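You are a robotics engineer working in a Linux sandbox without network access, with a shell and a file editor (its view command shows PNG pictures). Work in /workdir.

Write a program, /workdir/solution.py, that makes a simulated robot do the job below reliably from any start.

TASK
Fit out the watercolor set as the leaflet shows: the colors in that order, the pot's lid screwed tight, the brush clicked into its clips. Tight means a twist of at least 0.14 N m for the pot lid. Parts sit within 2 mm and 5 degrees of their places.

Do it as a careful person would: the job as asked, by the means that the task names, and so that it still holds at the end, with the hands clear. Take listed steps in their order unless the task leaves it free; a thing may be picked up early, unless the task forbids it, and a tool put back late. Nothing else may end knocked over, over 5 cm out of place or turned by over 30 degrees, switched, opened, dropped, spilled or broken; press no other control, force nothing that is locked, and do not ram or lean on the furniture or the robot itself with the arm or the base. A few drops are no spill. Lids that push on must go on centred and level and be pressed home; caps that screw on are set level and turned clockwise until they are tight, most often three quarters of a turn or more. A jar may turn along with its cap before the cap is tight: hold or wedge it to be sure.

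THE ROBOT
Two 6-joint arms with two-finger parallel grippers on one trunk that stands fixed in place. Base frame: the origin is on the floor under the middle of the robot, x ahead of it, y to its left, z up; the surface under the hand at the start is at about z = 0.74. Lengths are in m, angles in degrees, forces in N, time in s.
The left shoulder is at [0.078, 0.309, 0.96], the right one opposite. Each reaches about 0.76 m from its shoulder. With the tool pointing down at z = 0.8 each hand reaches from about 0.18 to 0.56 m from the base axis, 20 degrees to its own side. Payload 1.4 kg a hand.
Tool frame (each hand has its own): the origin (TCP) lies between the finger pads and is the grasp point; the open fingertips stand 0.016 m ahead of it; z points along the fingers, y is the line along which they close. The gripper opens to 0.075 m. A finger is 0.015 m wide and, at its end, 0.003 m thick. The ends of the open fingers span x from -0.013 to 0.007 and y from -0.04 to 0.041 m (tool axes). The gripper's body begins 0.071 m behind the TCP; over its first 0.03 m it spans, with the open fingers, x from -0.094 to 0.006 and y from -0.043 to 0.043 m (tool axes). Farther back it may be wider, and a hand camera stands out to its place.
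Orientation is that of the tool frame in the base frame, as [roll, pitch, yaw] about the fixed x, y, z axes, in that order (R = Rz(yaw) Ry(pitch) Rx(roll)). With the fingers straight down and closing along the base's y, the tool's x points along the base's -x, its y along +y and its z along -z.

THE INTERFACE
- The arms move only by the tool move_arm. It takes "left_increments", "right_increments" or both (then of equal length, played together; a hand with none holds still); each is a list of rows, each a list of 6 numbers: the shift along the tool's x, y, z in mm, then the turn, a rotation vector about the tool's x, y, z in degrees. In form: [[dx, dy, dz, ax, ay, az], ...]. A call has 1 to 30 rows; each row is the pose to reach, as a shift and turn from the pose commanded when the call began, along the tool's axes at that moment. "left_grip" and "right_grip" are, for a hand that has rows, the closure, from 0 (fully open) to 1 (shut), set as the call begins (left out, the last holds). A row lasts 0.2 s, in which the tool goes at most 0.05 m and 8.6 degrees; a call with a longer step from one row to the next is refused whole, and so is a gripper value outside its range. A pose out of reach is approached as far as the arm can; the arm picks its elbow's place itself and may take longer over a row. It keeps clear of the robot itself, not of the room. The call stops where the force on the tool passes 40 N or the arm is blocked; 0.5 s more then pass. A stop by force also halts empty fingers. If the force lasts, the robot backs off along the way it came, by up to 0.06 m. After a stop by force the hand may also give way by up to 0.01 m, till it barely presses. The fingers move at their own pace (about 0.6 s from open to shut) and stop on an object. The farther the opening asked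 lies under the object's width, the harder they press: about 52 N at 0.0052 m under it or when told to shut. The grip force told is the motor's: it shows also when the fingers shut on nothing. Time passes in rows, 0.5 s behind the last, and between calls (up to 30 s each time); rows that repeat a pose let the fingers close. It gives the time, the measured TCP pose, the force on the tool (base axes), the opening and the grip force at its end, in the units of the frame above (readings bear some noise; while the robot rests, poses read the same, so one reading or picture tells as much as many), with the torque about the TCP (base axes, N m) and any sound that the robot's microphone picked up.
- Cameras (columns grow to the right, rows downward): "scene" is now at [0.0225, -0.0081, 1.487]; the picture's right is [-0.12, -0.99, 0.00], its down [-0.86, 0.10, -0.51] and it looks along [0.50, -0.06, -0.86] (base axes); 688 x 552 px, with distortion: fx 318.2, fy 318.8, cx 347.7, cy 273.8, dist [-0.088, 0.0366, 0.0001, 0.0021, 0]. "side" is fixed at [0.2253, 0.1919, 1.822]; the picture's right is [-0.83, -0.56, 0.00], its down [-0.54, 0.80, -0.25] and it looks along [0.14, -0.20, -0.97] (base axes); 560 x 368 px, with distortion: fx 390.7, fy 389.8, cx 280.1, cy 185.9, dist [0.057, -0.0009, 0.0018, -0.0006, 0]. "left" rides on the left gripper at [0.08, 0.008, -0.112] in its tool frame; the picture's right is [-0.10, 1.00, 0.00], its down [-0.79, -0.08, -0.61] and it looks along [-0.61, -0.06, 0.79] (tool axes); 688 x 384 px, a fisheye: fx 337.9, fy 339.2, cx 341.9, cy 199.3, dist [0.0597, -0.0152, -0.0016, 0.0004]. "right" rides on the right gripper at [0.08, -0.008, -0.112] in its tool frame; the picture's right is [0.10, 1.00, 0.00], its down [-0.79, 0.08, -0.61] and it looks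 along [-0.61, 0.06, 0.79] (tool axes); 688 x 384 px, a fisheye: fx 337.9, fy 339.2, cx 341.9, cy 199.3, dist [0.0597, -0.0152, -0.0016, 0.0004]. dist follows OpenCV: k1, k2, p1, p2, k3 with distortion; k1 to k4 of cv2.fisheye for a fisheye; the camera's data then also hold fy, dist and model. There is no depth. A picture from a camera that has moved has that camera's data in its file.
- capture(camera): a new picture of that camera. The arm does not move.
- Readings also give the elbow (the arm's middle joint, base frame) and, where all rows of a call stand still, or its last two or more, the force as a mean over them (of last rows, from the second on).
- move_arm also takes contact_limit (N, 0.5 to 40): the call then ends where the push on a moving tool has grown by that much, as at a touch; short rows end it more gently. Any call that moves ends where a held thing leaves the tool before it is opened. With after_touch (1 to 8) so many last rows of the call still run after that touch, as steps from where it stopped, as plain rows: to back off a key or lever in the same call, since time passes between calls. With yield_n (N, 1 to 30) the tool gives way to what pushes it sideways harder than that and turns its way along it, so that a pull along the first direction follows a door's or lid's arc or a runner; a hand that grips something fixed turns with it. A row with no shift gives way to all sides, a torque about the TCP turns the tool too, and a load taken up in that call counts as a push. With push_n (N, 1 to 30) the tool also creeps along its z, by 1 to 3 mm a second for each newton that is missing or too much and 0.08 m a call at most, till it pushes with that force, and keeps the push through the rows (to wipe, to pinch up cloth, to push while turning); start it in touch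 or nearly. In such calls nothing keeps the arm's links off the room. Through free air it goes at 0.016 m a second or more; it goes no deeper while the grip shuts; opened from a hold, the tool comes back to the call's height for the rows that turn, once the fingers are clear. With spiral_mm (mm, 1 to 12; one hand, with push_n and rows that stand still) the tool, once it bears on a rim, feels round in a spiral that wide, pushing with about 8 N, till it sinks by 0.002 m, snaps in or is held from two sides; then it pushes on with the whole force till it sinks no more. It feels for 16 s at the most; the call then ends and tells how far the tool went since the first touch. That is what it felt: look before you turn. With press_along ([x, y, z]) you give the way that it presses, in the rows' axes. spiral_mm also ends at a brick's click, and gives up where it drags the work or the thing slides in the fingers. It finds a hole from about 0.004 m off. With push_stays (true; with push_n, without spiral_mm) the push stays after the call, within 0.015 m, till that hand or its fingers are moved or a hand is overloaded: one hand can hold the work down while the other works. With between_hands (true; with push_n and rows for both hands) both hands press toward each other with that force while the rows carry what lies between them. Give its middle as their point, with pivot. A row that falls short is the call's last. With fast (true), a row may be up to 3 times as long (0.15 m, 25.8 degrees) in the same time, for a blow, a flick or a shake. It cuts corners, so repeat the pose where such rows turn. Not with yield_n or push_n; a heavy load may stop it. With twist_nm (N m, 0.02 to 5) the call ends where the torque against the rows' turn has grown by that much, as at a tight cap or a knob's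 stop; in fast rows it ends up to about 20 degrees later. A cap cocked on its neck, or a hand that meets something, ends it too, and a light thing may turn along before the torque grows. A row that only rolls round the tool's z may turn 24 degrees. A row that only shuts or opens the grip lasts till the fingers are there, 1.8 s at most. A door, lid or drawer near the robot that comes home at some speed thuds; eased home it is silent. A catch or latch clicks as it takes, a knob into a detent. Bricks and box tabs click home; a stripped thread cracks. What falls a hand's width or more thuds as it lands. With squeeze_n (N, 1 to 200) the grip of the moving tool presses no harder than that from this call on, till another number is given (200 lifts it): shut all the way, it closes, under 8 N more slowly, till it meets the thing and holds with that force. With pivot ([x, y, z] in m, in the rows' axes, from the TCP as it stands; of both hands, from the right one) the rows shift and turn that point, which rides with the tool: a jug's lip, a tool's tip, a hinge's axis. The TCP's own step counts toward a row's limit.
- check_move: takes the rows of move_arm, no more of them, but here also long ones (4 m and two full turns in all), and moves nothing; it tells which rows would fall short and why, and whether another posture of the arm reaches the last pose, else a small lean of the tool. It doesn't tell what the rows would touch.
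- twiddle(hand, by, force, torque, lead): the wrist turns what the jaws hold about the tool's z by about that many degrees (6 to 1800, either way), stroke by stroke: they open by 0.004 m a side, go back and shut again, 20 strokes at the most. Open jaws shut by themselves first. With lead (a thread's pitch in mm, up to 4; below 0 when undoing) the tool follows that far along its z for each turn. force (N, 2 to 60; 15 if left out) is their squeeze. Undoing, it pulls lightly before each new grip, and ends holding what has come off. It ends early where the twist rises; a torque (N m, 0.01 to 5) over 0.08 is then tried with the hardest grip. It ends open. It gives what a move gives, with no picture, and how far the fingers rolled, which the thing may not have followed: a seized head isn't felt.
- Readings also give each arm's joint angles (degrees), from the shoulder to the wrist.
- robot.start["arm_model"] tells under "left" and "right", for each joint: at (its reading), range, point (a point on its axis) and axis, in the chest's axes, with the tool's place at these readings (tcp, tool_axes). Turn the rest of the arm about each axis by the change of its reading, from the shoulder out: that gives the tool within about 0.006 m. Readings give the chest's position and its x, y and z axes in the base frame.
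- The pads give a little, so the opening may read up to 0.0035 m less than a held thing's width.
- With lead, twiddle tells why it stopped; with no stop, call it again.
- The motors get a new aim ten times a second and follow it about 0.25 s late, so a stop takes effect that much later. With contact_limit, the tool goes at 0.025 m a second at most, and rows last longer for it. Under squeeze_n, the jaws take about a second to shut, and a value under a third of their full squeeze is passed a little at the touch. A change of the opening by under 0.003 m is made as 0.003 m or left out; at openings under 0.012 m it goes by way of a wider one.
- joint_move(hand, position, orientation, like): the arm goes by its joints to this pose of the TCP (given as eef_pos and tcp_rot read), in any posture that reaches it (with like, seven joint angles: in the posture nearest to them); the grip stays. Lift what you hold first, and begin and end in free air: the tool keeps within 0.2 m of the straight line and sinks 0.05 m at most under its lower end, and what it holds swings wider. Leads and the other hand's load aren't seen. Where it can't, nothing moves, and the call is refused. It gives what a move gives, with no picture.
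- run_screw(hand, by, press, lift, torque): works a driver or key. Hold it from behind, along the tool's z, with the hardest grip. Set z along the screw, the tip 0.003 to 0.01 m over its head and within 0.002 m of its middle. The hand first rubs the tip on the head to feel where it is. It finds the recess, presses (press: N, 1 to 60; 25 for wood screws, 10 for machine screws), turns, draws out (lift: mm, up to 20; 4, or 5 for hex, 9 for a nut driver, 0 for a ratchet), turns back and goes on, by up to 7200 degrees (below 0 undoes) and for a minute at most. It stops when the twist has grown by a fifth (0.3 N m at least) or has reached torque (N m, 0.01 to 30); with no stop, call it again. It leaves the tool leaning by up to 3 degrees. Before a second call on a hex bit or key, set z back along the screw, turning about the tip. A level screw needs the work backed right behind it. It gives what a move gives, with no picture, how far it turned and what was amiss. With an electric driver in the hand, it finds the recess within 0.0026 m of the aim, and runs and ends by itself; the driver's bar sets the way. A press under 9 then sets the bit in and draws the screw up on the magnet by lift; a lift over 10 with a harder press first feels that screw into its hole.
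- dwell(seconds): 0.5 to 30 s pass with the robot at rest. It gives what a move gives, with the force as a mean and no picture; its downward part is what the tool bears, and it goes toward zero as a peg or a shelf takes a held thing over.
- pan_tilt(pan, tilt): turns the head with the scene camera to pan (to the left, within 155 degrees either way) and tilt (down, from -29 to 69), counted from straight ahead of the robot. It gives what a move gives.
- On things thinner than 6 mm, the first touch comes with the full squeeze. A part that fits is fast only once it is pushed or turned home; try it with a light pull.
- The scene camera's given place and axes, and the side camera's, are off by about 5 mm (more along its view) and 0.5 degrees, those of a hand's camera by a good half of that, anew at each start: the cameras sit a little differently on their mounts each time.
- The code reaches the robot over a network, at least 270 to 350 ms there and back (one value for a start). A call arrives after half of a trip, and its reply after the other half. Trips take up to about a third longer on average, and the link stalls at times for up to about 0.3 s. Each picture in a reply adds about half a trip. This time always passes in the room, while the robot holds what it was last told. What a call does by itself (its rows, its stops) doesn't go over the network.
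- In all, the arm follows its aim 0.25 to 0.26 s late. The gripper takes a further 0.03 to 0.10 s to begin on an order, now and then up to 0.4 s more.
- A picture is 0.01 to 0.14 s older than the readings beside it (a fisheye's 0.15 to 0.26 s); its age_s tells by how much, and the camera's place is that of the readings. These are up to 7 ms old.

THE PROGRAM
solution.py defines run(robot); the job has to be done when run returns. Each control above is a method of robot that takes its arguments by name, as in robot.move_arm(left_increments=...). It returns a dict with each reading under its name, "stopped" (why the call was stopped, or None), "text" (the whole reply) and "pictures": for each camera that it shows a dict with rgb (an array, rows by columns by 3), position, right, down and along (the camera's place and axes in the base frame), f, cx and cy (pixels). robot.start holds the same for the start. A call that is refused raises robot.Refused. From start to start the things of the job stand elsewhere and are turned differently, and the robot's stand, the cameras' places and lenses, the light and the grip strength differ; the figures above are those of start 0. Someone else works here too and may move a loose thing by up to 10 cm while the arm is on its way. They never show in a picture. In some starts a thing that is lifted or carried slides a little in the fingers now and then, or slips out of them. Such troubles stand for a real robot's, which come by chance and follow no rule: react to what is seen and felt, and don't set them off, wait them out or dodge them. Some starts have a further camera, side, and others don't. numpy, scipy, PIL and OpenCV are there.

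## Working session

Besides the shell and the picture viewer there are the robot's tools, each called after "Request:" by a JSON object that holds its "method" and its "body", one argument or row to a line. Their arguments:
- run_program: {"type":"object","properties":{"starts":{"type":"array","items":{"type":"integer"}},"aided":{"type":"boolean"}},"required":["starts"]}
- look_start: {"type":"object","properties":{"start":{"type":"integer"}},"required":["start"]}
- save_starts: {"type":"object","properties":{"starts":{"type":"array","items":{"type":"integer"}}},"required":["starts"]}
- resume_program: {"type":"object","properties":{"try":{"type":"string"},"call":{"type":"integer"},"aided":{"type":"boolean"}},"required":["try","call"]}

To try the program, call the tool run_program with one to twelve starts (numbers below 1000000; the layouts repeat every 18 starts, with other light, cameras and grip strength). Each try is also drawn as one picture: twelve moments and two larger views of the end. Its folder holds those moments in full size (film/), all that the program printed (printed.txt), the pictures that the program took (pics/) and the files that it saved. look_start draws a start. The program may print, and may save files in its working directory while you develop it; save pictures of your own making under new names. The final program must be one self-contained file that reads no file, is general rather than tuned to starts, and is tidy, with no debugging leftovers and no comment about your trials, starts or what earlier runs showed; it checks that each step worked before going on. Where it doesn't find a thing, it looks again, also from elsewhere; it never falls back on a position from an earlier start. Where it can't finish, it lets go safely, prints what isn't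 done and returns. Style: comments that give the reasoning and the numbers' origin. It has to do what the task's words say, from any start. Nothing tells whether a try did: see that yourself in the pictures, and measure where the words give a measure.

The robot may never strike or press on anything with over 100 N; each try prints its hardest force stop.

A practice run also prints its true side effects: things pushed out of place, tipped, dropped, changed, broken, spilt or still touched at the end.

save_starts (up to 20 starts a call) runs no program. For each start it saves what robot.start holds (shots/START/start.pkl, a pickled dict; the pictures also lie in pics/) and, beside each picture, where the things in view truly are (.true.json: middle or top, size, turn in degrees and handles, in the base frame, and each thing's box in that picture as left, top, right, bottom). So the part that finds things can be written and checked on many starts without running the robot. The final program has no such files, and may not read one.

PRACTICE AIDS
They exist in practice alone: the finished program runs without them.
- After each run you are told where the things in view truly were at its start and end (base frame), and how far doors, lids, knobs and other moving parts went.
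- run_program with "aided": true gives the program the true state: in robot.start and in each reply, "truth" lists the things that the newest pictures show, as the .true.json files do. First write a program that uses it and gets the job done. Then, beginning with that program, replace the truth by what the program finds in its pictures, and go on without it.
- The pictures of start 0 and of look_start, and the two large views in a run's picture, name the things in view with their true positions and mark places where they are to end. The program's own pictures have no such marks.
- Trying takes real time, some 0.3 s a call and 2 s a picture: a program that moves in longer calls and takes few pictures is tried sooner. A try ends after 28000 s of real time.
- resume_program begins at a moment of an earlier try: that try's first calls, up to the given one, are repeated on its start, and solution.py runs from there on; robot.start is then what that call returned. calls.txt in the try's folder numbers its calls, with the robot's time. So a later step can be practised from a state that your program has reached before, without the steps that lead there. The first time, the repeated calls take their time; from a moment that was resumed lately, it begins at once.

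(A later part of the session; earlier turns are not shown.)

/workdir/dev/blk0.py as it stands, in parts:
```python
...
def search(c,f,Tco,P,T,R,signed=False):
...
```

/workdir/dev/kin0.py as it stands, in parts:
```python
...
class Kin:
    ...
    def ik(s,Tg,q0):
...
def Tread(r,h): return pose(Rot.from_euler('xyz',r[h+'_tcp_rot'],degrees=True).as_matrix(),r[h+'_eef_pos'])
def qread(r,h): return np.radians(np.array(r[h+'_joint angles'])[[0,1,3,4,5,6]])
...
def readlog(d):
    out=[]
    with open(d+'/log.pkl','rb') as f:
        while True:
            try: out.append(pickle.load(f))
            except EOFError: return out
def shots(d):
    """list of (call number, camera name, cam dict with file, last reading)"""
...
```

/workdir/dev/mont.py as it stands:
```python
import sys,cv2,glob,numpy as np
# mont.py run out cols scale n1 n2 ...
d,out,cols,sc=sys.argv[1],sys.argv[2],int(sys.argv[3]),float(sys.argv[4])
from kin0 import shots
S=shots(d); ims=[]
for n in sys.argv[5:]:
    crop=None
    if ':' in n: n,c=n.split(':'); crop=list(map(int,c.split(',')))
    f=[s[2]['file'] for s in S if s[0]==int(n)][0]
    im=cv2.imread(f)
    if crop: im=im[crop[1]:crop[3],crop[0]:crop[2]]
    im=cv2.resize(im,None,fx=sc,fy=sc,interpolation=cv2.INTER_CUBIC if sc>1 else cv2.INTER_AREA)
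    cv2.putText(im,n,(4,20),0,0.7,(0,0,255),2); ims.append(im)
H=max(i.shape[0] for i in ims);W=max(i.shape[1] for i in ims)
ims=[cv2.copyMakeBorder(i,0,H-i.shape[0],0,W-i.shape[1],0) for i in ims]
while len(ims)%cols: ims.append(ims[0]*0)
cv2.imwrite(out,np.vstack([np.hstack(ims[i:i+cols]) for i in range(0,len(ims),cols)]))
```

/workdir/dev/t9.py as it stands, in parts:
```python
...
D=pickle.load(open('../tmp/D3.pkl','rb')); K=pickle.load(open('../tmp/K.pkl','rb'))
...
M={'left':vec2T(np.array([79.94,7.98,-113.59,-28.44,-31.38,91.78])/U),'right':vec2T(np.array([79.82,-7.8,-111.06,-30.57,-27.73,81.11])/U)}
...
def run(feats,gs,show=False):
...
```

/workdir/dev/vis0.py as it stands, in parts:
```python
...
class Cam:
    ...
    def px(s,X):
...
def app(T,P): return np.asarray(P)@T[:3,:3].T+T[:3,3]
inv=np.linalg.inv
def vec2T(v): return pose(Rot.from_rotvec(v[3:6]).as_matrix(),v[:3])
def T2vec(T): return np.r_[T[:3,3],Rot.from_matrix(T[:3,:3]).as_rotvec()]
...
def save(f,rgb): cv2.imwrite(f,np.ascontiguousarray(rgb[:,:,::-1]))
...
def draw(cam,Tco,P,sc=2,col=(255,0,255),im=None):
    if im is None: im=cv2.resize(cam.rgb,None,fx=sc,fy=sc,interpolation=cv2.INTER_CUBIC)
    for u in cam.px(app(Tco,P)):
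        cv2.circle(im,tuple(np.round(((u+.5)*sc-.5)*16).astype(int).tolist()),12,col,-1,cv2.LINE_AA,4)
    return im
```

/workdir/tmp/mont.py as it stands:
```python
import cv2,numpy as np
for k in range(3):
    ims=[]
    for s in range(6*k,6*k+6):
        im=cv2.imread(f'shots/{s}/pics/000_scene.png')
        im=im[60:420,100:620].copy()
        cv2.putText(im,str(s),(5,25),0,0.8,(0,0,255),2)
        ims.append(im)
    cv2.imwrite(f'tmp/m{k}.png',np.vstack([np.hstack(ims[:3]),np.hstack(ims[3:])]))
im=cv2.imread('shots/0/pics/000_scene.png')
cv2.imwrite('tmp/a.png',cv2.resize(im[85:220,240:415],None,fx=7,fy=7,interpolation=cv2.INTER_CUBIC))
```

View /workdir/tmp/a.png

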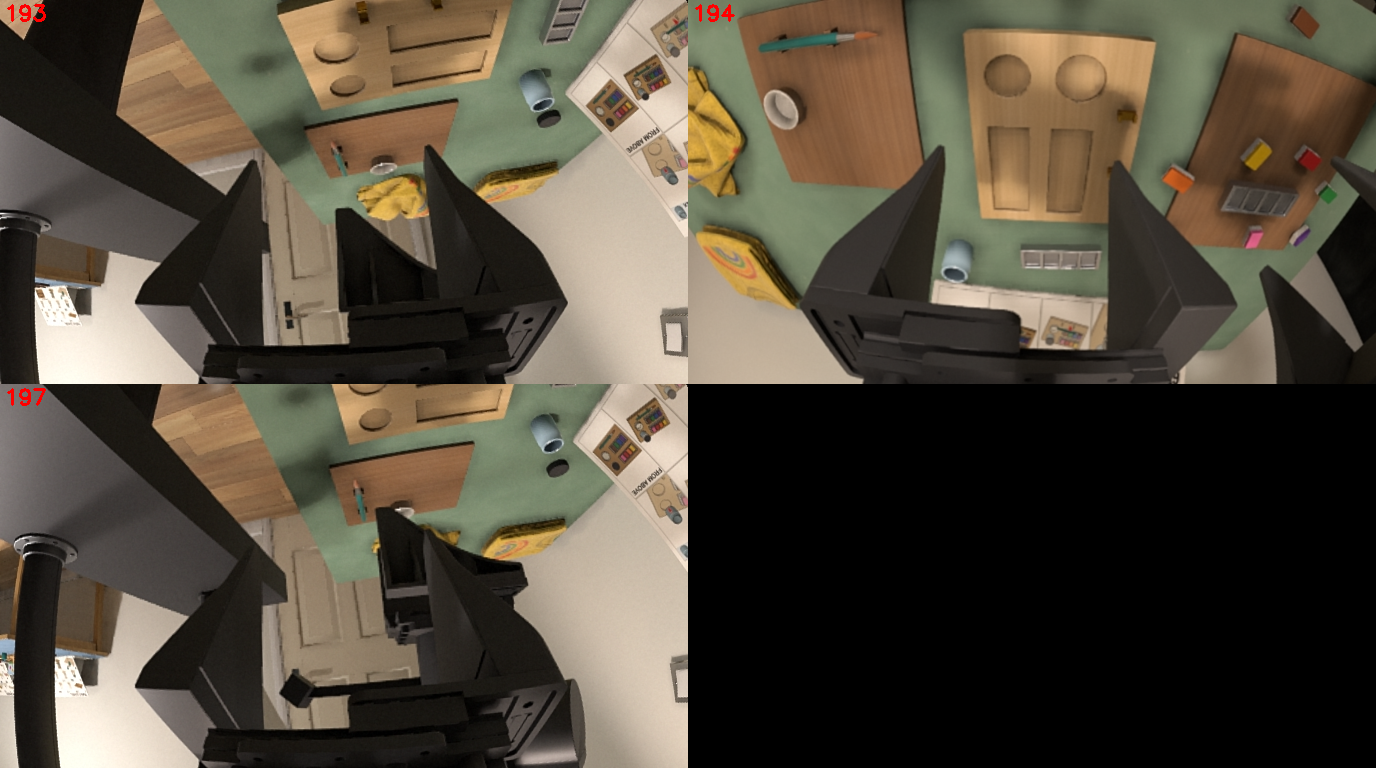

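```bash
cd /workdir/dev; cat > t12.py <<'E'
from t9 import *
x,idx=run(['sag','lash'],[(.004,.01),(1e-6,1e-6)])
dd=[];d2=[];d3=[]
for a,b in zip(D,D[1:]):
    if a['st']==b['st'] and a['h']==b['h'] and b['n']-a['n']==3 and np.abs(a['q']-b['q']).max()<.06:
        h=a['h']
        # TCP displacement by vision, by picture pose, by dwell reading
        v=T2vec(inv(inv(a['T'])@inv(M[h]))@inv(b['T'])@inv(M[h]))*U
        p=T2vec(inv(a['c'].T@inv(M[h]))@b['c'].T@inv(M[h]))*U
        r=T2vec(inv(Tread(a['rd'],h))@Tread(b['rd'],h))*U
        dd.append(v-p);d2.append(v-r);d3.append(p-r)
for z in(dd,d2,d3): print(len(z),np.median(np.abs(z),0)*1.48/2**.5)
E
python3 t12.py; cat > t13.py <<'E'
from vis0 import *
np.set_printoptions(precision=2,suppress=True,linewidth=200)
L=readlog('../runs/006_start5');s=L[0][2];k=Kin(s['arm_model']['right'],np.array(s['chest position']))
q=np.degrees([k.ik(Tread(r,'right'),qread(r,'right'))[0] for nm,kw,r in L[10:130]])
print(np.c_[q[60:84]-q[60],[r['clock'] for _,_,r in L[70:94]]])
E
python3 t13.py
```

```text
['sag', 'lash'] [(0.004, 0.01), (1e-06, 1e-06)] mad [0.55 0.56 0.43 0.13 0.15 0.08] p95 [1.46 1.58 1.09 0.42 0.5  0.2 ] evid 3616
105 [0.34 0.34 0.2  0.05 0.05 0.06]
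105 [0.26 0.35 0.2  0.07 0.06 0.06]
105 [0.15 0.14 0.13 0.03 0.03 0.03]
[[ 0.    0.    0.    0.    0.    0.   74.5 ]
 [-0.02  0.04 -0.06  0.12 -0.03 -0.02 75.5 ]
 [ 0.07 -0.05  0.02  0.03 -0.   -0.03 76.5 ]
 [ 0.03 -0.04  0.03  0.43 -0.01  0.03 77.6 ]
 [ 0.01 -0.05 -0.13  1.   -0.03  0.01 78.6 ]
 [ 0.09 -0.   -0.21  0.94 -0.   -0.01 79.6 ]
 [ 0.03 -0.03 -0.21  1.16 -0.06  0.03 80.6 ]
 [ 0.03 -0.04 -0.2   1.29  0.01  0.04 81.7 ]
 [ 0.03  0.   -0.17  1.31 -0.02  0.04 82.7 ]
 [ 0.12 -0.11 -0.11  1.05 -0.03  0.02 83.8 ]
 [ 0.09 -0.06 -0.15  1.15  0.04 -0.   84.8 ]
 [ 0.15 -0.04 -0.17  1.06  0.07  0.06 85.8 ]
 [ 0.05 -0.04 -0.18  1.05 -0.03 -0.04 86.8 ]
 [ 0.05 -0.05 -0.2   1.07 -0.03 -0.04 87.8 ]
 [ 0.12 -0.08 -0.25  0.77  0.08  0.02 88.8 ]
 [ 0.2  -0.09 -0.24  0.76  0.08  0.1  89.8 ]
 [ 0.14 -0.   -0.29  0.41  0.07  0.04 90.8 ]
 [ 0.06 -0.05 -0.3   0.04 -0.01 -0.05 91.9 ]
 [ 0.11 -0.01 -0.34  0.03 -0.01  0.01 92.9 ]
 [ 0.11 -0.03 -0.33 -0.46  0.03  0.   93.9 ]
 [ 0.03 -0.02 -0.35 -0.46  0.03  0.02 94.9 ]
 [ 0.18 -0.02 -0.38 -0.37  0.22 -0.03 96.  ]
 [-0.01  0.01 -0.36 -0.41  0.22 -0.02 97.  ]
 [ 0.01 -0.05 -0.3  -0.49  0.35  0.   98.  ]]
```

```bash
cd /workdir/dev; cat > t14.py <<'E'
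from vis0 import *
U=np.r_[[1e3]*3,[57.3]*3]
M={'left':vec2T(np.array([79.94,7.98,-113.59,-28.44,-31.38,91.78])/U),'right':vec2T(np.array([79.82,-7.8,-111.06,-30.57,-27.73,81.11])/U)}
S=[s for s in shots('../runs/005_start5') if s[1]!='scene' and abs(s[3][s[1]+'_eef_pos'][1])>.42]
ims=[]
for s in [S[i] for i in (1,3,4,6,8,9)]:
    c=Cam(s[2]);h=s[1];o=s[3][h+'_opening']/2
    c.rgb=(255*(c.rgb/255.)**.6).astype(np.uint8)
    P=np.array([[x,y,z] for y in(-o,o) for x,z in[(0,0),(0,.016),(.005,.016),(-.005,.016)]])
    im=draw(c,inv(M[h]),P,2); ims.append(im[200:600,420:930])
save('../tmp/a.png',np.vstack([np.hstack(ims[:3]),np.hstack(ims[3:])]))
c=Cam(shots('../runs/006_start5')[0][2]);c.rgb=(255*(c.rgb/255.)**.5).astype(np.uint8)
c2=Cam(shots('../runs/006_start5')[2][2]);c2.rgb=(255*(c2.rgb/255.)**.5).astype(np.uint8)
save('../tmp/b.png',np.hstack([cv2.resize(c.rgb[190:330,320:460],None,fx=4,fy=4,interpolation=2),cv2.resize(c2.rgb[110:390,260:540][:274],(560,560),interpolation=2)]))
E
python3 t14.py
```

```text
(no output)
```

View /workdir/tmp/a.png

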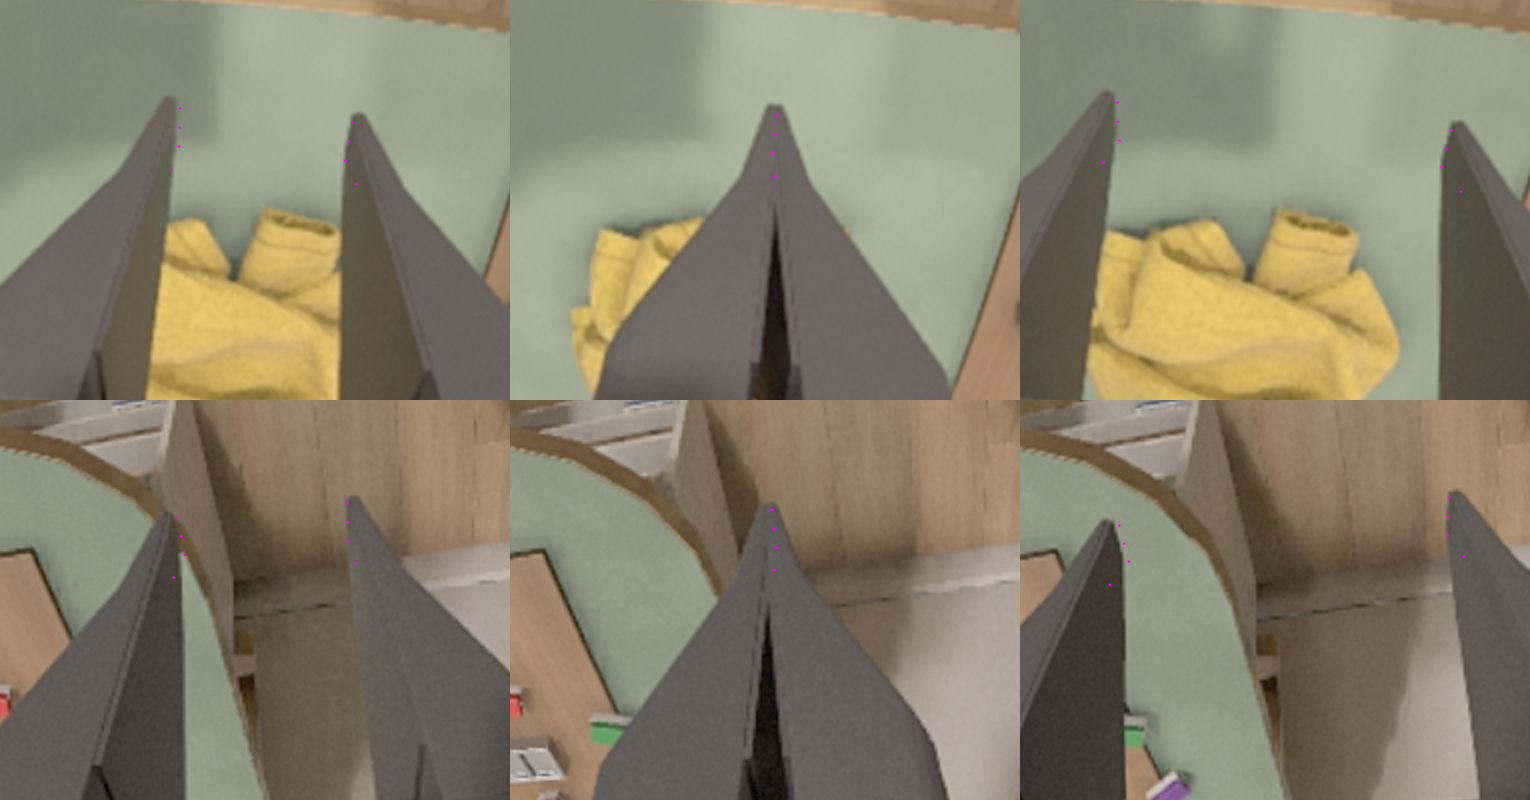

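View /workdir/tmp/b.png

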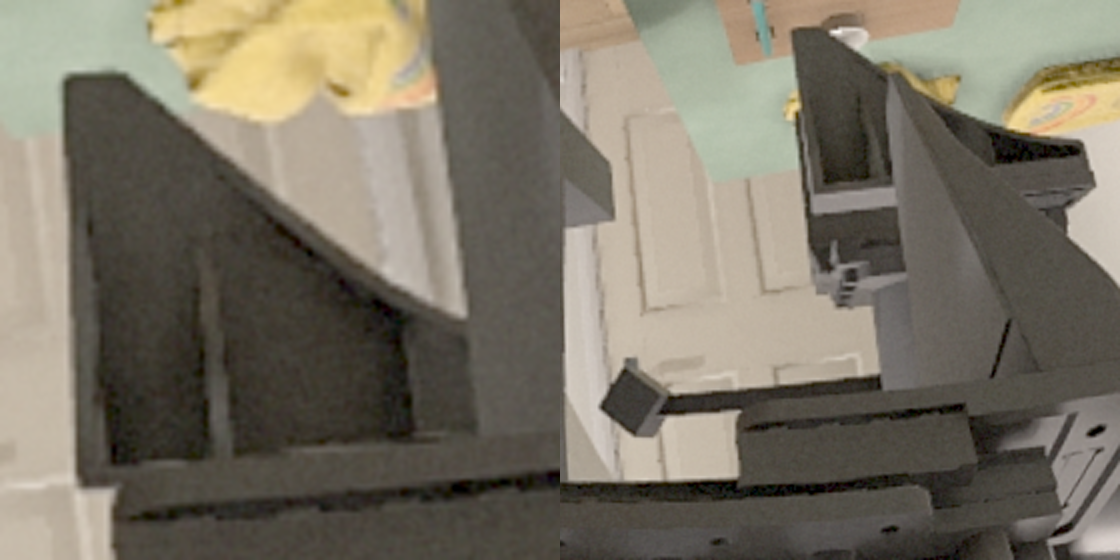

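```bash
cd /workdir/dev; cat > t15.py <<'E'
from blk0 import *
np.set_printoptions(precision=2,suppress=True,linewidth=200)
U=np.r_[[1e3]*3,[57.3]*3]
M={'left':vec2T(np.array([80,8,-112.3,-28.44,-31.38,91.78])/U),'right':vec2T(np.array([80,-8,-112.3,-30.57,-27.73,81.11])/U)}
print(M['left'][:3,:3].round(4).tolist(),M['right'][:3,:3].round(4).tolist())
sets=[]
for st in(8,5,11,4):
    S=[s for s in shots(f'../runs/005_start{st}') if s[1]!='scene' and abs(s[3][s[1]+'_eef_pos'][1])>.42]
    for h in M: sets.append((h,st,[(Cam(s[2]),s[3][h+'_opening']) for s in S if s[1]==h]))
for st in range(18):
    if st in(8,5,11,4): continue
    s=pickle.load(open(f'../shots/{st}/start.pkl','rb'))
    for h in M: sets.append((h,st,[(Cam(s['pictures'][h]),s[h+'_opening'])]))
# knots
ZO=np.array([16,-1.5,-25])*1e-3; ZI=np.array([16,0,-12,-24])*1e-3
g0=np.array([1.5,6.5,19, -5,-16,-27,-42, 7,16,-1.5])*1e-3
def model(g,o):
    P=[];T=[]
    zo=np.array([g[8],g[9],ZO[2]])
    for s in(-1,1):
        K=np.c_[np.full(3,g[7]),s*(o/2+g[:3]),zo]
        for a,b,n in((K[0],K[1],10),(K[1],K[2],12)):
            P.append(a+np.linspace(.15,.88,n)[:,None]*(b-a));T.append(np.tile(s*(b-a)/np.linalg.norm(b-a),(n,1)))
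        P.append([[g[7],s*(o/2+.0007),g[8]]]*3);T.append([[0,1,0]]*3)
        if o>.05:
            K=np.c_[g[3:7],np.full(4,s*o/2),ZI]
            for a,b in zip(K,K[1:]): P.append(a+np.linspace(.1,.9,6)[:,None]*(b-a));T.append(np.tile(-s*(b-a)/np.linalg.norm(b-a),(6,1)))
    return np.vstack(P),np.vstack(T).astype(float)
g=g0.copy();X=np.zeros((len(sets),6))
for R in(14,10,6,4,3,2,2,2):
    obs=[]
    for (h,st,ims),x in zip(sets,X):
        oo=[]
        for c,o in ims:
            f=cv2.GaussianBlur(c.rgb.astype(np.float32).mean(2),(0,0),.6)
            if R>4: f=30*np.log(f+5)
            P,T=model(g,o); tg,nn,b,uv=search(c,f,inv(M[h])@vec2T(x),P,T,R,True); oo.append((tg,nn,b>3))
        obs.append(oo)
    def res(i,g,x):
        h,st,ims=sets[i]
        return np.concatenate([((c.px(app(inv(M[h])@vec2T(x),model(g,o)[0]))-tg)*nn).sum(1)[ok] for (c,o),(tg,nn,ok) in zip(ims,obs[i])])
    n=len(g);N=n+6*len(sets)
    for it in range(3):
        pri=np.r_[[.01]*7,.0001,.0001,.003,np.tile([.002]*3+[.003]*3,len(sets))]; x0=np.r_[g-g0,X.ravel()]
        A=np.diag(1/pri**2);b=-x0/pri**2;rs=[]
        for i in range(len(sets)):
            r=res(i,g,X[i]);J=np.zeros((len(r),N));rs.append(np.median(abs(r)))
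            for k in range(n): J[:,k]=(res(i,g+np.eye(n)[k]*1e-6,X[i])-r)/1e-6
            for k in range(6): J[:,n+6*i+k]=(res(i,g,X[i]+np.eye(6)[k]*1e-6)-r)/1e-6
            w=1/(1+(r/(R/5))**2)/.6**2;A+=J.T@(J*w[:,None]);b-=J.T@(w*r)
        d=np.linalg.solve(A,b);g+=d[:n];X+=d[n:].reshape(-1,6)
    print(R,g*1e3,np.percentile(rs,[10,50,90,100]))
for h in M: Z=X[[s[0]==h for s in sets]]*U;print(h,Z.mean(0),Z.std(0))
for i in range(8): print(sets[i][:2],T2vec(inv(vec2T(X[i])))*U,rs[i].round(2))
ims=[]
for i,j in((2,4),(3,1),(3,3)):
    c,o=sets[i][2][j];ims.append(draw(c,inv(M[sets[i][0]])@vec2T(X[i]),model(g,o)[0],2)[250:600,370:970])
save('../tmp/a.png',np.hstack(ims))
E
python3 t15.py
```

```text
[[-0.0977, -0.787, -0.6092], [0.9952, -0.0772, -0.0599], [0.0001, -0.6121, 0.7907]] [[0.0973, -0.787, -0.6093], [0.9953, 0.077, 0.0596], [0.0001, -0.6122, 0.7907]]
14 [  2.15   7.23  12.57  -4.91 -19.34 -27.1  -32.67   7.04  15.79  -7.86] [0.25 0.38 0.9  4.13]
10 [  2.12   7.38  12.77  -5.7  -19.11 -26.44 -34.03   7.04  15.73 -12.69] [0.13 0.19 0.35 0.47]
6 [  2.22   6.96  12.9   -5.32 -18.77 -26.09 -33.9    7.03  15.72 -10.83] [0.14 0.18 0.31 0.39]
4 [  2.41   7.11  13.03  -5.71 -19.28 -26.47 -34.35   7.02  15.76 -10.74] [0.1  0.16 0.28 0.41]
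3 [  2.59   7.32  13.21  -4.91 -18.6  -25.82 -33.77   6.99  15.81 -10.82] [0.09 0.15 0.21 0.33]
2 [  2.7    7.44  13.32  -4.41 -18.23 -25.41 -33.48   6.97  15.85 -10.84] [0.09 0.14 0.17 0.3 ]
2 [  2.74   7.48  13.36  -4.24 -18.13 -25.31 -33.42   6.96  15.85 -10.84] [0.09 0.13 0.17 0.29]
2 [  2.75   7.49  13.37  -4.19 -18.1  -25.28 -33.41   6.96  15.85 -10.84] [0.09 0.13 0.17 0.26]
left [-0.15 -0.99 -1.79  0.09 -0.01 -0.05] [1.6  1.61 1.93 0.12 0.09 0.1 ]
right [-0.66 -0.47 -1.21  0.1  -0.01  0.01] [1.75 2.18 2.56 0.09 0.07 0.09]
('left', 8) [-1.71  1.22  2.18  0.14  0.28 -0.04] 0.14
('right', 8) [ 0.26  0.67 -0.67 -0.08  0.04 -0.17] 0.11
('left', 5) [-0.62  0.45  0.18 -0.14 -0.11 -0.22] 0.14
('right', 5) [-0.99  0.85  1.6  -0.02 -0.16 -0.03] 0.09
('left', 11) [ 1.69  1.86  0.64 -0.21 -0.08  0.08] 0.11
('right', 11) [ 0.98 -0.9   2.09 -0.13 -0.04  0.  ] 0.14
('left', 4) [-2.25  3.88  5.59 -0.11  0.04  0.14] 0.16
('right', 4) [-2.44 -2.28  2.25 -0.28 -0.   -0.22] 0.14
```

View /workdir/tmp/a.png

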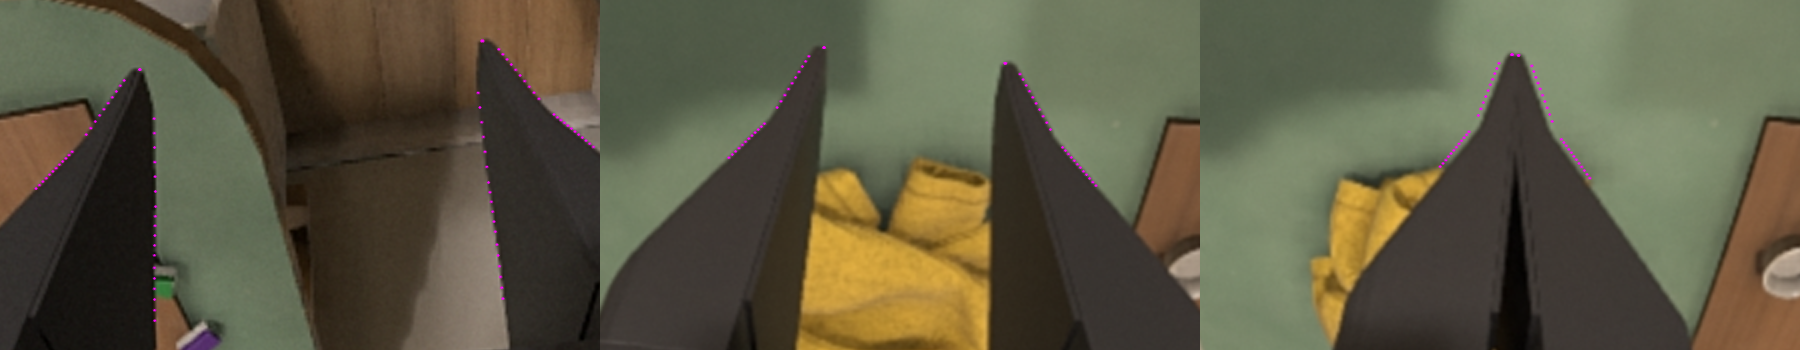

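```bash
mkdir -p /workdir/src; cd /workdir
cat > src/p1_base.py <<'E'
import cv2
import numpy as np
from scipy.optimize import linear_sum_assignment
from scipy.spatial.transform import Rotation

inv = np.linalg.inv
rad = np.radians
MM = 0.001
TABLE = 0.74                # the table's height; the calibration makes it exact
UP = np.array([0.0, 0.0, 1.0])
SIDE = {"left": 1, "right": -1}


class Trouble(Exception):
    """A step didn't work out. The hand is safe; the caller may look again and retry."""


# ----------------------------------------------------------------------------
# Rigid motions, as 4 x 4 matrices
# ----------------------------------------------------------------------------

def pose(rotation=None, position=(0, 0, 0)):
    T = np.eye(4)
    if rotation is not None:
        T[:3, :3] = rotation
    T[:3, 3] = position
    return T


def shift(x, y=None, z=None):
    return pose(None, x if y is None else (x, y, z))


def turn(axis, angle):
    """Turn about a coordinate axis (0, 1, 2) by an angle or an array of angles (radians)."""
    angle = np.asarray(angle, float)
    T = np.zeros(angle.shape + (4, 4))
    i, j = (axis + 1) % 3, (axis + 2) % 3
    T[..., axis, axis] = T[..., 3, 3] = 1
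    T[..., i, i] = T[..., j, j] = np.cos(angle)
    T[..., j, i] = np.sin(angle)
    T[..., i, j] = -np.sin(angle)
    return T


def rx(degrees):
    return turn(0, rad(degrees))


def ry(degrees):
    return turn(1, rad(degrees))


def rz(degrees):
    return turn(2, rad(degrees))


def from_twist(v):
    return pose(Rotation.from_rotvec(v[3:6]).as_matrix(), v[:3])


def to_twist(T):
    return np.r_[T[:3, 3], Rotation.from_matrix(T[:3, :3]).as_rotvec()]


def apply(T, points):
    return np.asarray(points) @ np.swapaxes(T[..., :3, :3], -1, -2) + T[..., None, :3, 3].reshape(
        T.shape[:-2] + (1,) * (np.ndim(points) > 1) + (3,))


def unit(v):
    return v / (np.linalg.norm(v, axis=-1, keepdims=True) + 1e-12)


def about(point, T):
    """The motion T, taken about a point in place of the origin."""
    return shift(point) @ T @ shift(-np.asarray(point))


def heading(v):
    return np.degrees(np.arctan2(v[..., 1], v[..., 0]))


def angle_between(a, b):
    return np.degrees(np.arccos(np.clip(np.sum(unit(a) * unit(b), -1), -1, 1)))


def levelled(T):
    """The same pose with its z axis set upright."""
    axis = np.cross(T[:3, 2], UP)
    fix = Rotation.from_rotvec(unit(axis) * rad(angle_between(T[:3, 2], UP))).as_matrix()
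    return pose(fix @ T[:3, :3], T[:3, 3])


def sigmas(shift_mm, turn_deg):
    """Six standard deviations of a pose, from one or three of each kind."""
    return np.r_[np.broadcast_to(shift_mm, 3) * MM, rad(np.broadcast_to(turn_deg, 3))]


DOWN = pose(np.diag([-1.0, 1.0, -1.0]))     # fingers down, camera on the -x side


def hand_pose(position, yaw, pitch=0.0, roll=0.0):
    """Fingers down, then leaning by pitch toward the heading yaw, then rolled about their axis."""
    return shift(position) @ rz(yaw) @ ry(-pitch) @ DOWN @ rz(roll)


# ----------------------------------------------------------------------------
# Pictures
# ----------------------------------------------------------------------------

class Picture:
    """A picture with its lens. `T` is the best estimate of the camera's pose."""

    def __init__(self, data):
        self.rgb = np.asarray(data["rgb"])[:, :, :3]
        self.height, self.width = self.rgb.shape[:2]
        u, _, v = np.linalg.svd(np.array([data["right"], data["down"], data["along"]], float).T)
        self.T = pose(u @ v, data["position"])
        self.K = np.array([[data["f"], 0, data["cx"]], [0, data.get("fy", data["f"]), data["cy"]], [0, 0, 1]], float)
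        self.fisheye = data.get("model") == "fisheye"
        self.dist = np.array(data.get("dist", [0.0] * 5), float)
        self.smooth = cv2.GaussianBlur(self.rgb.astype(np.float32), (0, 0), 0.6)
        self.hidden = np.zeros((self.height, self.width), np.uint8)     # 1 where the robot is in the way

    def pixels(self, points):
        """Pixels of points given in the camera's frame."""
        x, y, z = points[..., 0], points[..., 1], points[..., 2]
        k = self.dist
        if self.fisheye:
            r = np.hypot(x, y) + 1e-12
            theta = np.arctan2(r, z)
            t = np.minimum(theta * theta, 3.0)
            gain = theta * (1 + t * (k[0] + t * (k[1] + t * (k[2] + t * k[3])))) / r
            a, b = gain * x, gain * y
        else:
            z = np.maximum(z, 0.01)
            x, y = x / z, y / z
            t = np.minimum(x * x + y * y, 3.0)
            gain = 1 + t * (k[0] + t * (k[1] + t * k[4]))
            a = gain * x + 2 * k[2] * x * y + k[3] * (t + 2 * x * x)
            b = gain * y + 2 * k[3] * x * y + k[2] * (t + 2 * y * y)
        return np.stack([self.K[0, 0] * a + self.K[0, 2], self.K[1, 1] * b + self.K[1, 2]], -1)

    def project(self, points):
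        """Pixels of points given in the base frame."""
        return self.pixels(apply(inv(self.T), points))

    def rays(self, pixels):
        """Directions in the base frame."""
        undistort = cv2.fisheye.undistortPoints if self.fisheye else cv2.undistortPoints
        flat = undistort(np.asarray(pixels, float).reshape(-1, 1, 2), self.K, self.dist).reshape(-1, 2)
        return unit(np.c_[flat, np.ones(len(flat))]) @ self.T[:3, :3].T

    def on_level(self, pixels, z):
        """Where the pixels' rays meet the level z."""
        d = self.rays(pixels)
        return self.T[:3, 3] + d * ((z - self.T[2, 3]) / np.minimum(d[:, 2], -0.02))[:, None]

    def shows(self, pixels, border=3):
        u, v = np.round(pixels[..., 0]).astype(int), np.round(pixels[..., 1]).astype(int)
        inside = (u >= border) & (u < self.width - border) & (v >= border) & (v < self.height - border)
        return inside & (self.hidden[np.clip(v, 0, self.height - 1), np.clip(u, 0, self.width - 1)] == 0)

    def cover(self, points, mask, grow=0):
        """Marks the convex hull of points (camera's frame) in a mask."""
        hull = cv2.convexHull(np.round(np.clip(self.pixels(points), -2000, 2000) * 8).astype(np.int32))
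        cv2.fillConvexPoly(mask, hull, 1, shift=3)
        if grow:
            cv2.polylines(mask, [hull], True, 1, 2 * grow, shift=3)
        return mask


def sample(image, pixels, method=cv2.INTER_LINEAR):
    """The image's values at pixels (any shape, last axis u, v)."""
    flat = pixels.reshape(-1, 2).astype(np.float32)
    count = len(flat)
    grid = np.resize(flat, (count // 512 + 1, 512, 2))      # remap wants a 2-D map of modest size
    values = cv2.remap(image, grid, None, method, borderMode=cv2.BORDER_REPLICATE)
    return values.reshape(-1, *image.shape[2:])[:count].reshape(pixels.shape[:-1] + image.shape[2:])
E
cat > src/p3_kin.py <<'E'
# ----------------------------------------------------------------------------
# Kinematics: a turning base, three parallel hinges, a wrist yaw and a roll
# ----------------------------------------------------------------------------

class Kinematics:
    """The arm as its motors reckon it. Angles are radians; arrays of poses or angles are fine."""

    MIDDLE = rad([0, 0, 90, 0, 90, 0])      # upper arm upright, forearm and tool straight ahead

    def __init__(self, model, chest):
        moving = [0, 1, 3, 4, 5, 6]         # the third joint of the readings is a dummy
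        at = rad(np.array(model["at"])[moving])
        self.low, self.high = rad(np.array(model["range"])[moving]).T
        points, axes = np.array(model["point"])[moving] + chest, unit(np.array(model["axis"])[moving])
        # Carry the joints to the middle posture, where the links' measures can be read off.
        T = np.eye(4)
        for i in range(6):
            point, axis = points[i].copy(), axes[i].copy()
            points[i], axes[i] = apply(T, point), T[:3, :3] @ axis
            T = T @ about(point, from_twist(np.r_[0, 0, 0, axis * (self.MIDDLE[i] - at[i])]))
        tcp = apply(T, np.array(model["tcp"]) + chest)
        self.sign = np.sign([axes[0, 2], axes[1, 1], axes[2, 1], axes[3, 1], axes[4, 2], axes[5, 0]])
        self.foot = np.array([points[0, 0], points[1:5, 1].mean(), points[1, 2]])
        self.shoulder = points[1, 0] - points[0, 0]
        self.upper = points[2, 2] - points[1, 2]
        self.fore = (points[3] - points[2]) * [1, 0, 1]
        self.wrist = points[4, 0] - points[3, 0]
        self.tool = shift(tcp[0] - points[4, 0], 0, tcp[2] - points[5, 2]) @ ry(90)

    def frames(self, q):
        """The frames of the six joints, then of the tool."""
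        a = np.moveaxis((np.asarray(q) - self.MIDDLE) * self.sign, -1, 0)
        links = (self.foot, (self.shoulder, 0, 0), (0, 0, self.upper), self.fore, (self.wrist, 0, 0), (0, 0, 0))
        T, out = np.eye(4), []
        for link, axis, angle in zip(links, (2, 1, 1, 1, 2, 0), a):
            T = T @ shift(link) @ turn(axis, angle)
            out.append(T)
        return out + [T @ self.tool]

    def forward(self, q):
        return self.frames(q)[-1]

    def jacobian(self, q):
        F = self.frames(q)
        axes = np.array([T[:3, axis] for T, axis in zip(F, (2, 1, 1, 1, 2, 0))]) * self.sign[:, None]
        levers = F[-1][:3, 3] - np.array([T[:3, 3] for T in F[:6]])
        return np.vstack([np.cross(axes, levers).T, axes.T])

    def inverse(self, T):
        """Joint angles with the elbow up; NaN where the pose is out of reach."""
        W = T @ inv(self.tool)
        w = W[..., :3, 3] - self.foot
        base = np.arctan2(w[..., 1], w[..., 0])
        R = turn(2, -base) @ W
        pitch = np.arctan2(-R[..., 2, 0], R[..., 0, 0])
        yaw = np.arcsin(np.clip(R[..., 1, 0], -1, 1))
        R = turn(2, -yaw) @ turn(1, -pitch) @ R
        roll = np.arctan2(R[..., 2, 1], R[..., 1, 1])
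        x = np.hypot(w[..., 0], w[..., 1]) - self.shoulder - self.wrist * np.cos(pitch)
        z = w[..., 2] + self.wrist * np.sin(pitch)
        fore, crank = np.linalg.norm(self.fore), np.arctan2(self.fore[0], self.fore[2])
        cosine = (x * x + z * z - self.upper ** 2 - fore ** 2) / (2 * self.upper * fore)
        bend = np.arccos(np.where(np.abs(cosine) <= 1, cosine, np.nan))
        lift = np.arctan2(x, z) - np.arctan2(fore * np.sin(bend), self.upper + fore * np.cos(bend))
        elbow = bend - crank
        return np.stack([base, lift, elbow, pitch - lift - elbow, yaw, roll], -1) * self.sign + self.MIDDLE

    def room(self, q):
        """Degrees to the nearest end of a joint. Near the stretched elbow (14 degrees) small steps
        of the tool take great turns of the joints, so the elbow's end is put at 24 degrees."""
        low = np.maximum(self.low, rad([-95, -60, 24, -88, 15, -118]))
        high = np.minimum(self.high, rad([95, 118, 165, 88, 165, 118]))
        return np.nan_to_num(np.degrees(np.minimum(q - low, high - q).min(-1)), nan=-99.0)
E
cat > dev/t16.py <<'E'
exec(open('/workdir/src/p1_base.py').read());exec(open('/workdir/src/p3_kin.py').read())
import kin0
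np.set_printoptions(precision=2,suppress=True,linewidth=200)
L=kin0.readlog('/workdir/runs/005_start8');s=L[0][2]
for h in SIDE:
    k=Kinematics(s['arm_model'][h],np.array(s['chest position']));print({a:b for a,b in vars(k).items() if a not in('tool','low','high')},k.tool[:3,3]*1e3)
    R=[r for _,_,r in L if 'clock' in r];T=np.array([kin0.Tread(r,h) for r in R]);q=np.array([kin0.qread(r,h) for r in R])
    e=np.degrees(k.inverse(T)-q);print(np.nanmean(e,0),np.nanstd(e,0),np.abs(k.forward(k.inverse(T))-T)[~np.isnan(e[:,1])].max())
    print(apply(T[:2],np.zeros((5,3))).shape,apply(T[0],np.zeros(3)).shape,apply(T[0],np.zeros((4,5,3))).shape,apply(T[:2],np.zeros(3)).shape)
E
cd dev; python3 t16.py
```

```text
{'sign': array([-1.,  1.,  1.,  1.,  1., -1.]), 'foot': array([0.06, 0.3 , 0.96]), 'shoulder': np.float64(0.02004208458879657), 'upper': np.float64(0.26398624762521505), 'fore': array([0.24, 0.  , 0.06]), 'wrist': np.float64(0.07396717567234545)} [166.34   0.   -43.96]
[-0.    0.02 -0.02  0.01  0.    0.01] [0.03 0.05 0.07 0.05 0.04 0.05] 5.551115123125783e-16
(2, 5, 3) (3,) (4, 5, 3) (2, 3)
{'sign': array([ 1.,  1.,  1.,  1., -1.,  1.]), 'foot': array([ 0.06, -0.3 ,  0.96]), 'shoulder': np.float64(0.02003820177641083), 'upper': np.float64(0.264004581555934), 'fore': array([0.25, 0.  , 0.06]), 'wrist': np.float64(0.07397016255600414)} [166.31   0.   -44.03]
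[-0.02  0.03 -0.04  0.01  0.   -0.01] [0.04 0.04 0.05 0.05 0.05 0.05] 4.440892098500626e-16
(2, 5, 3) (3,) (4, 5, 3) (2, 3)
```

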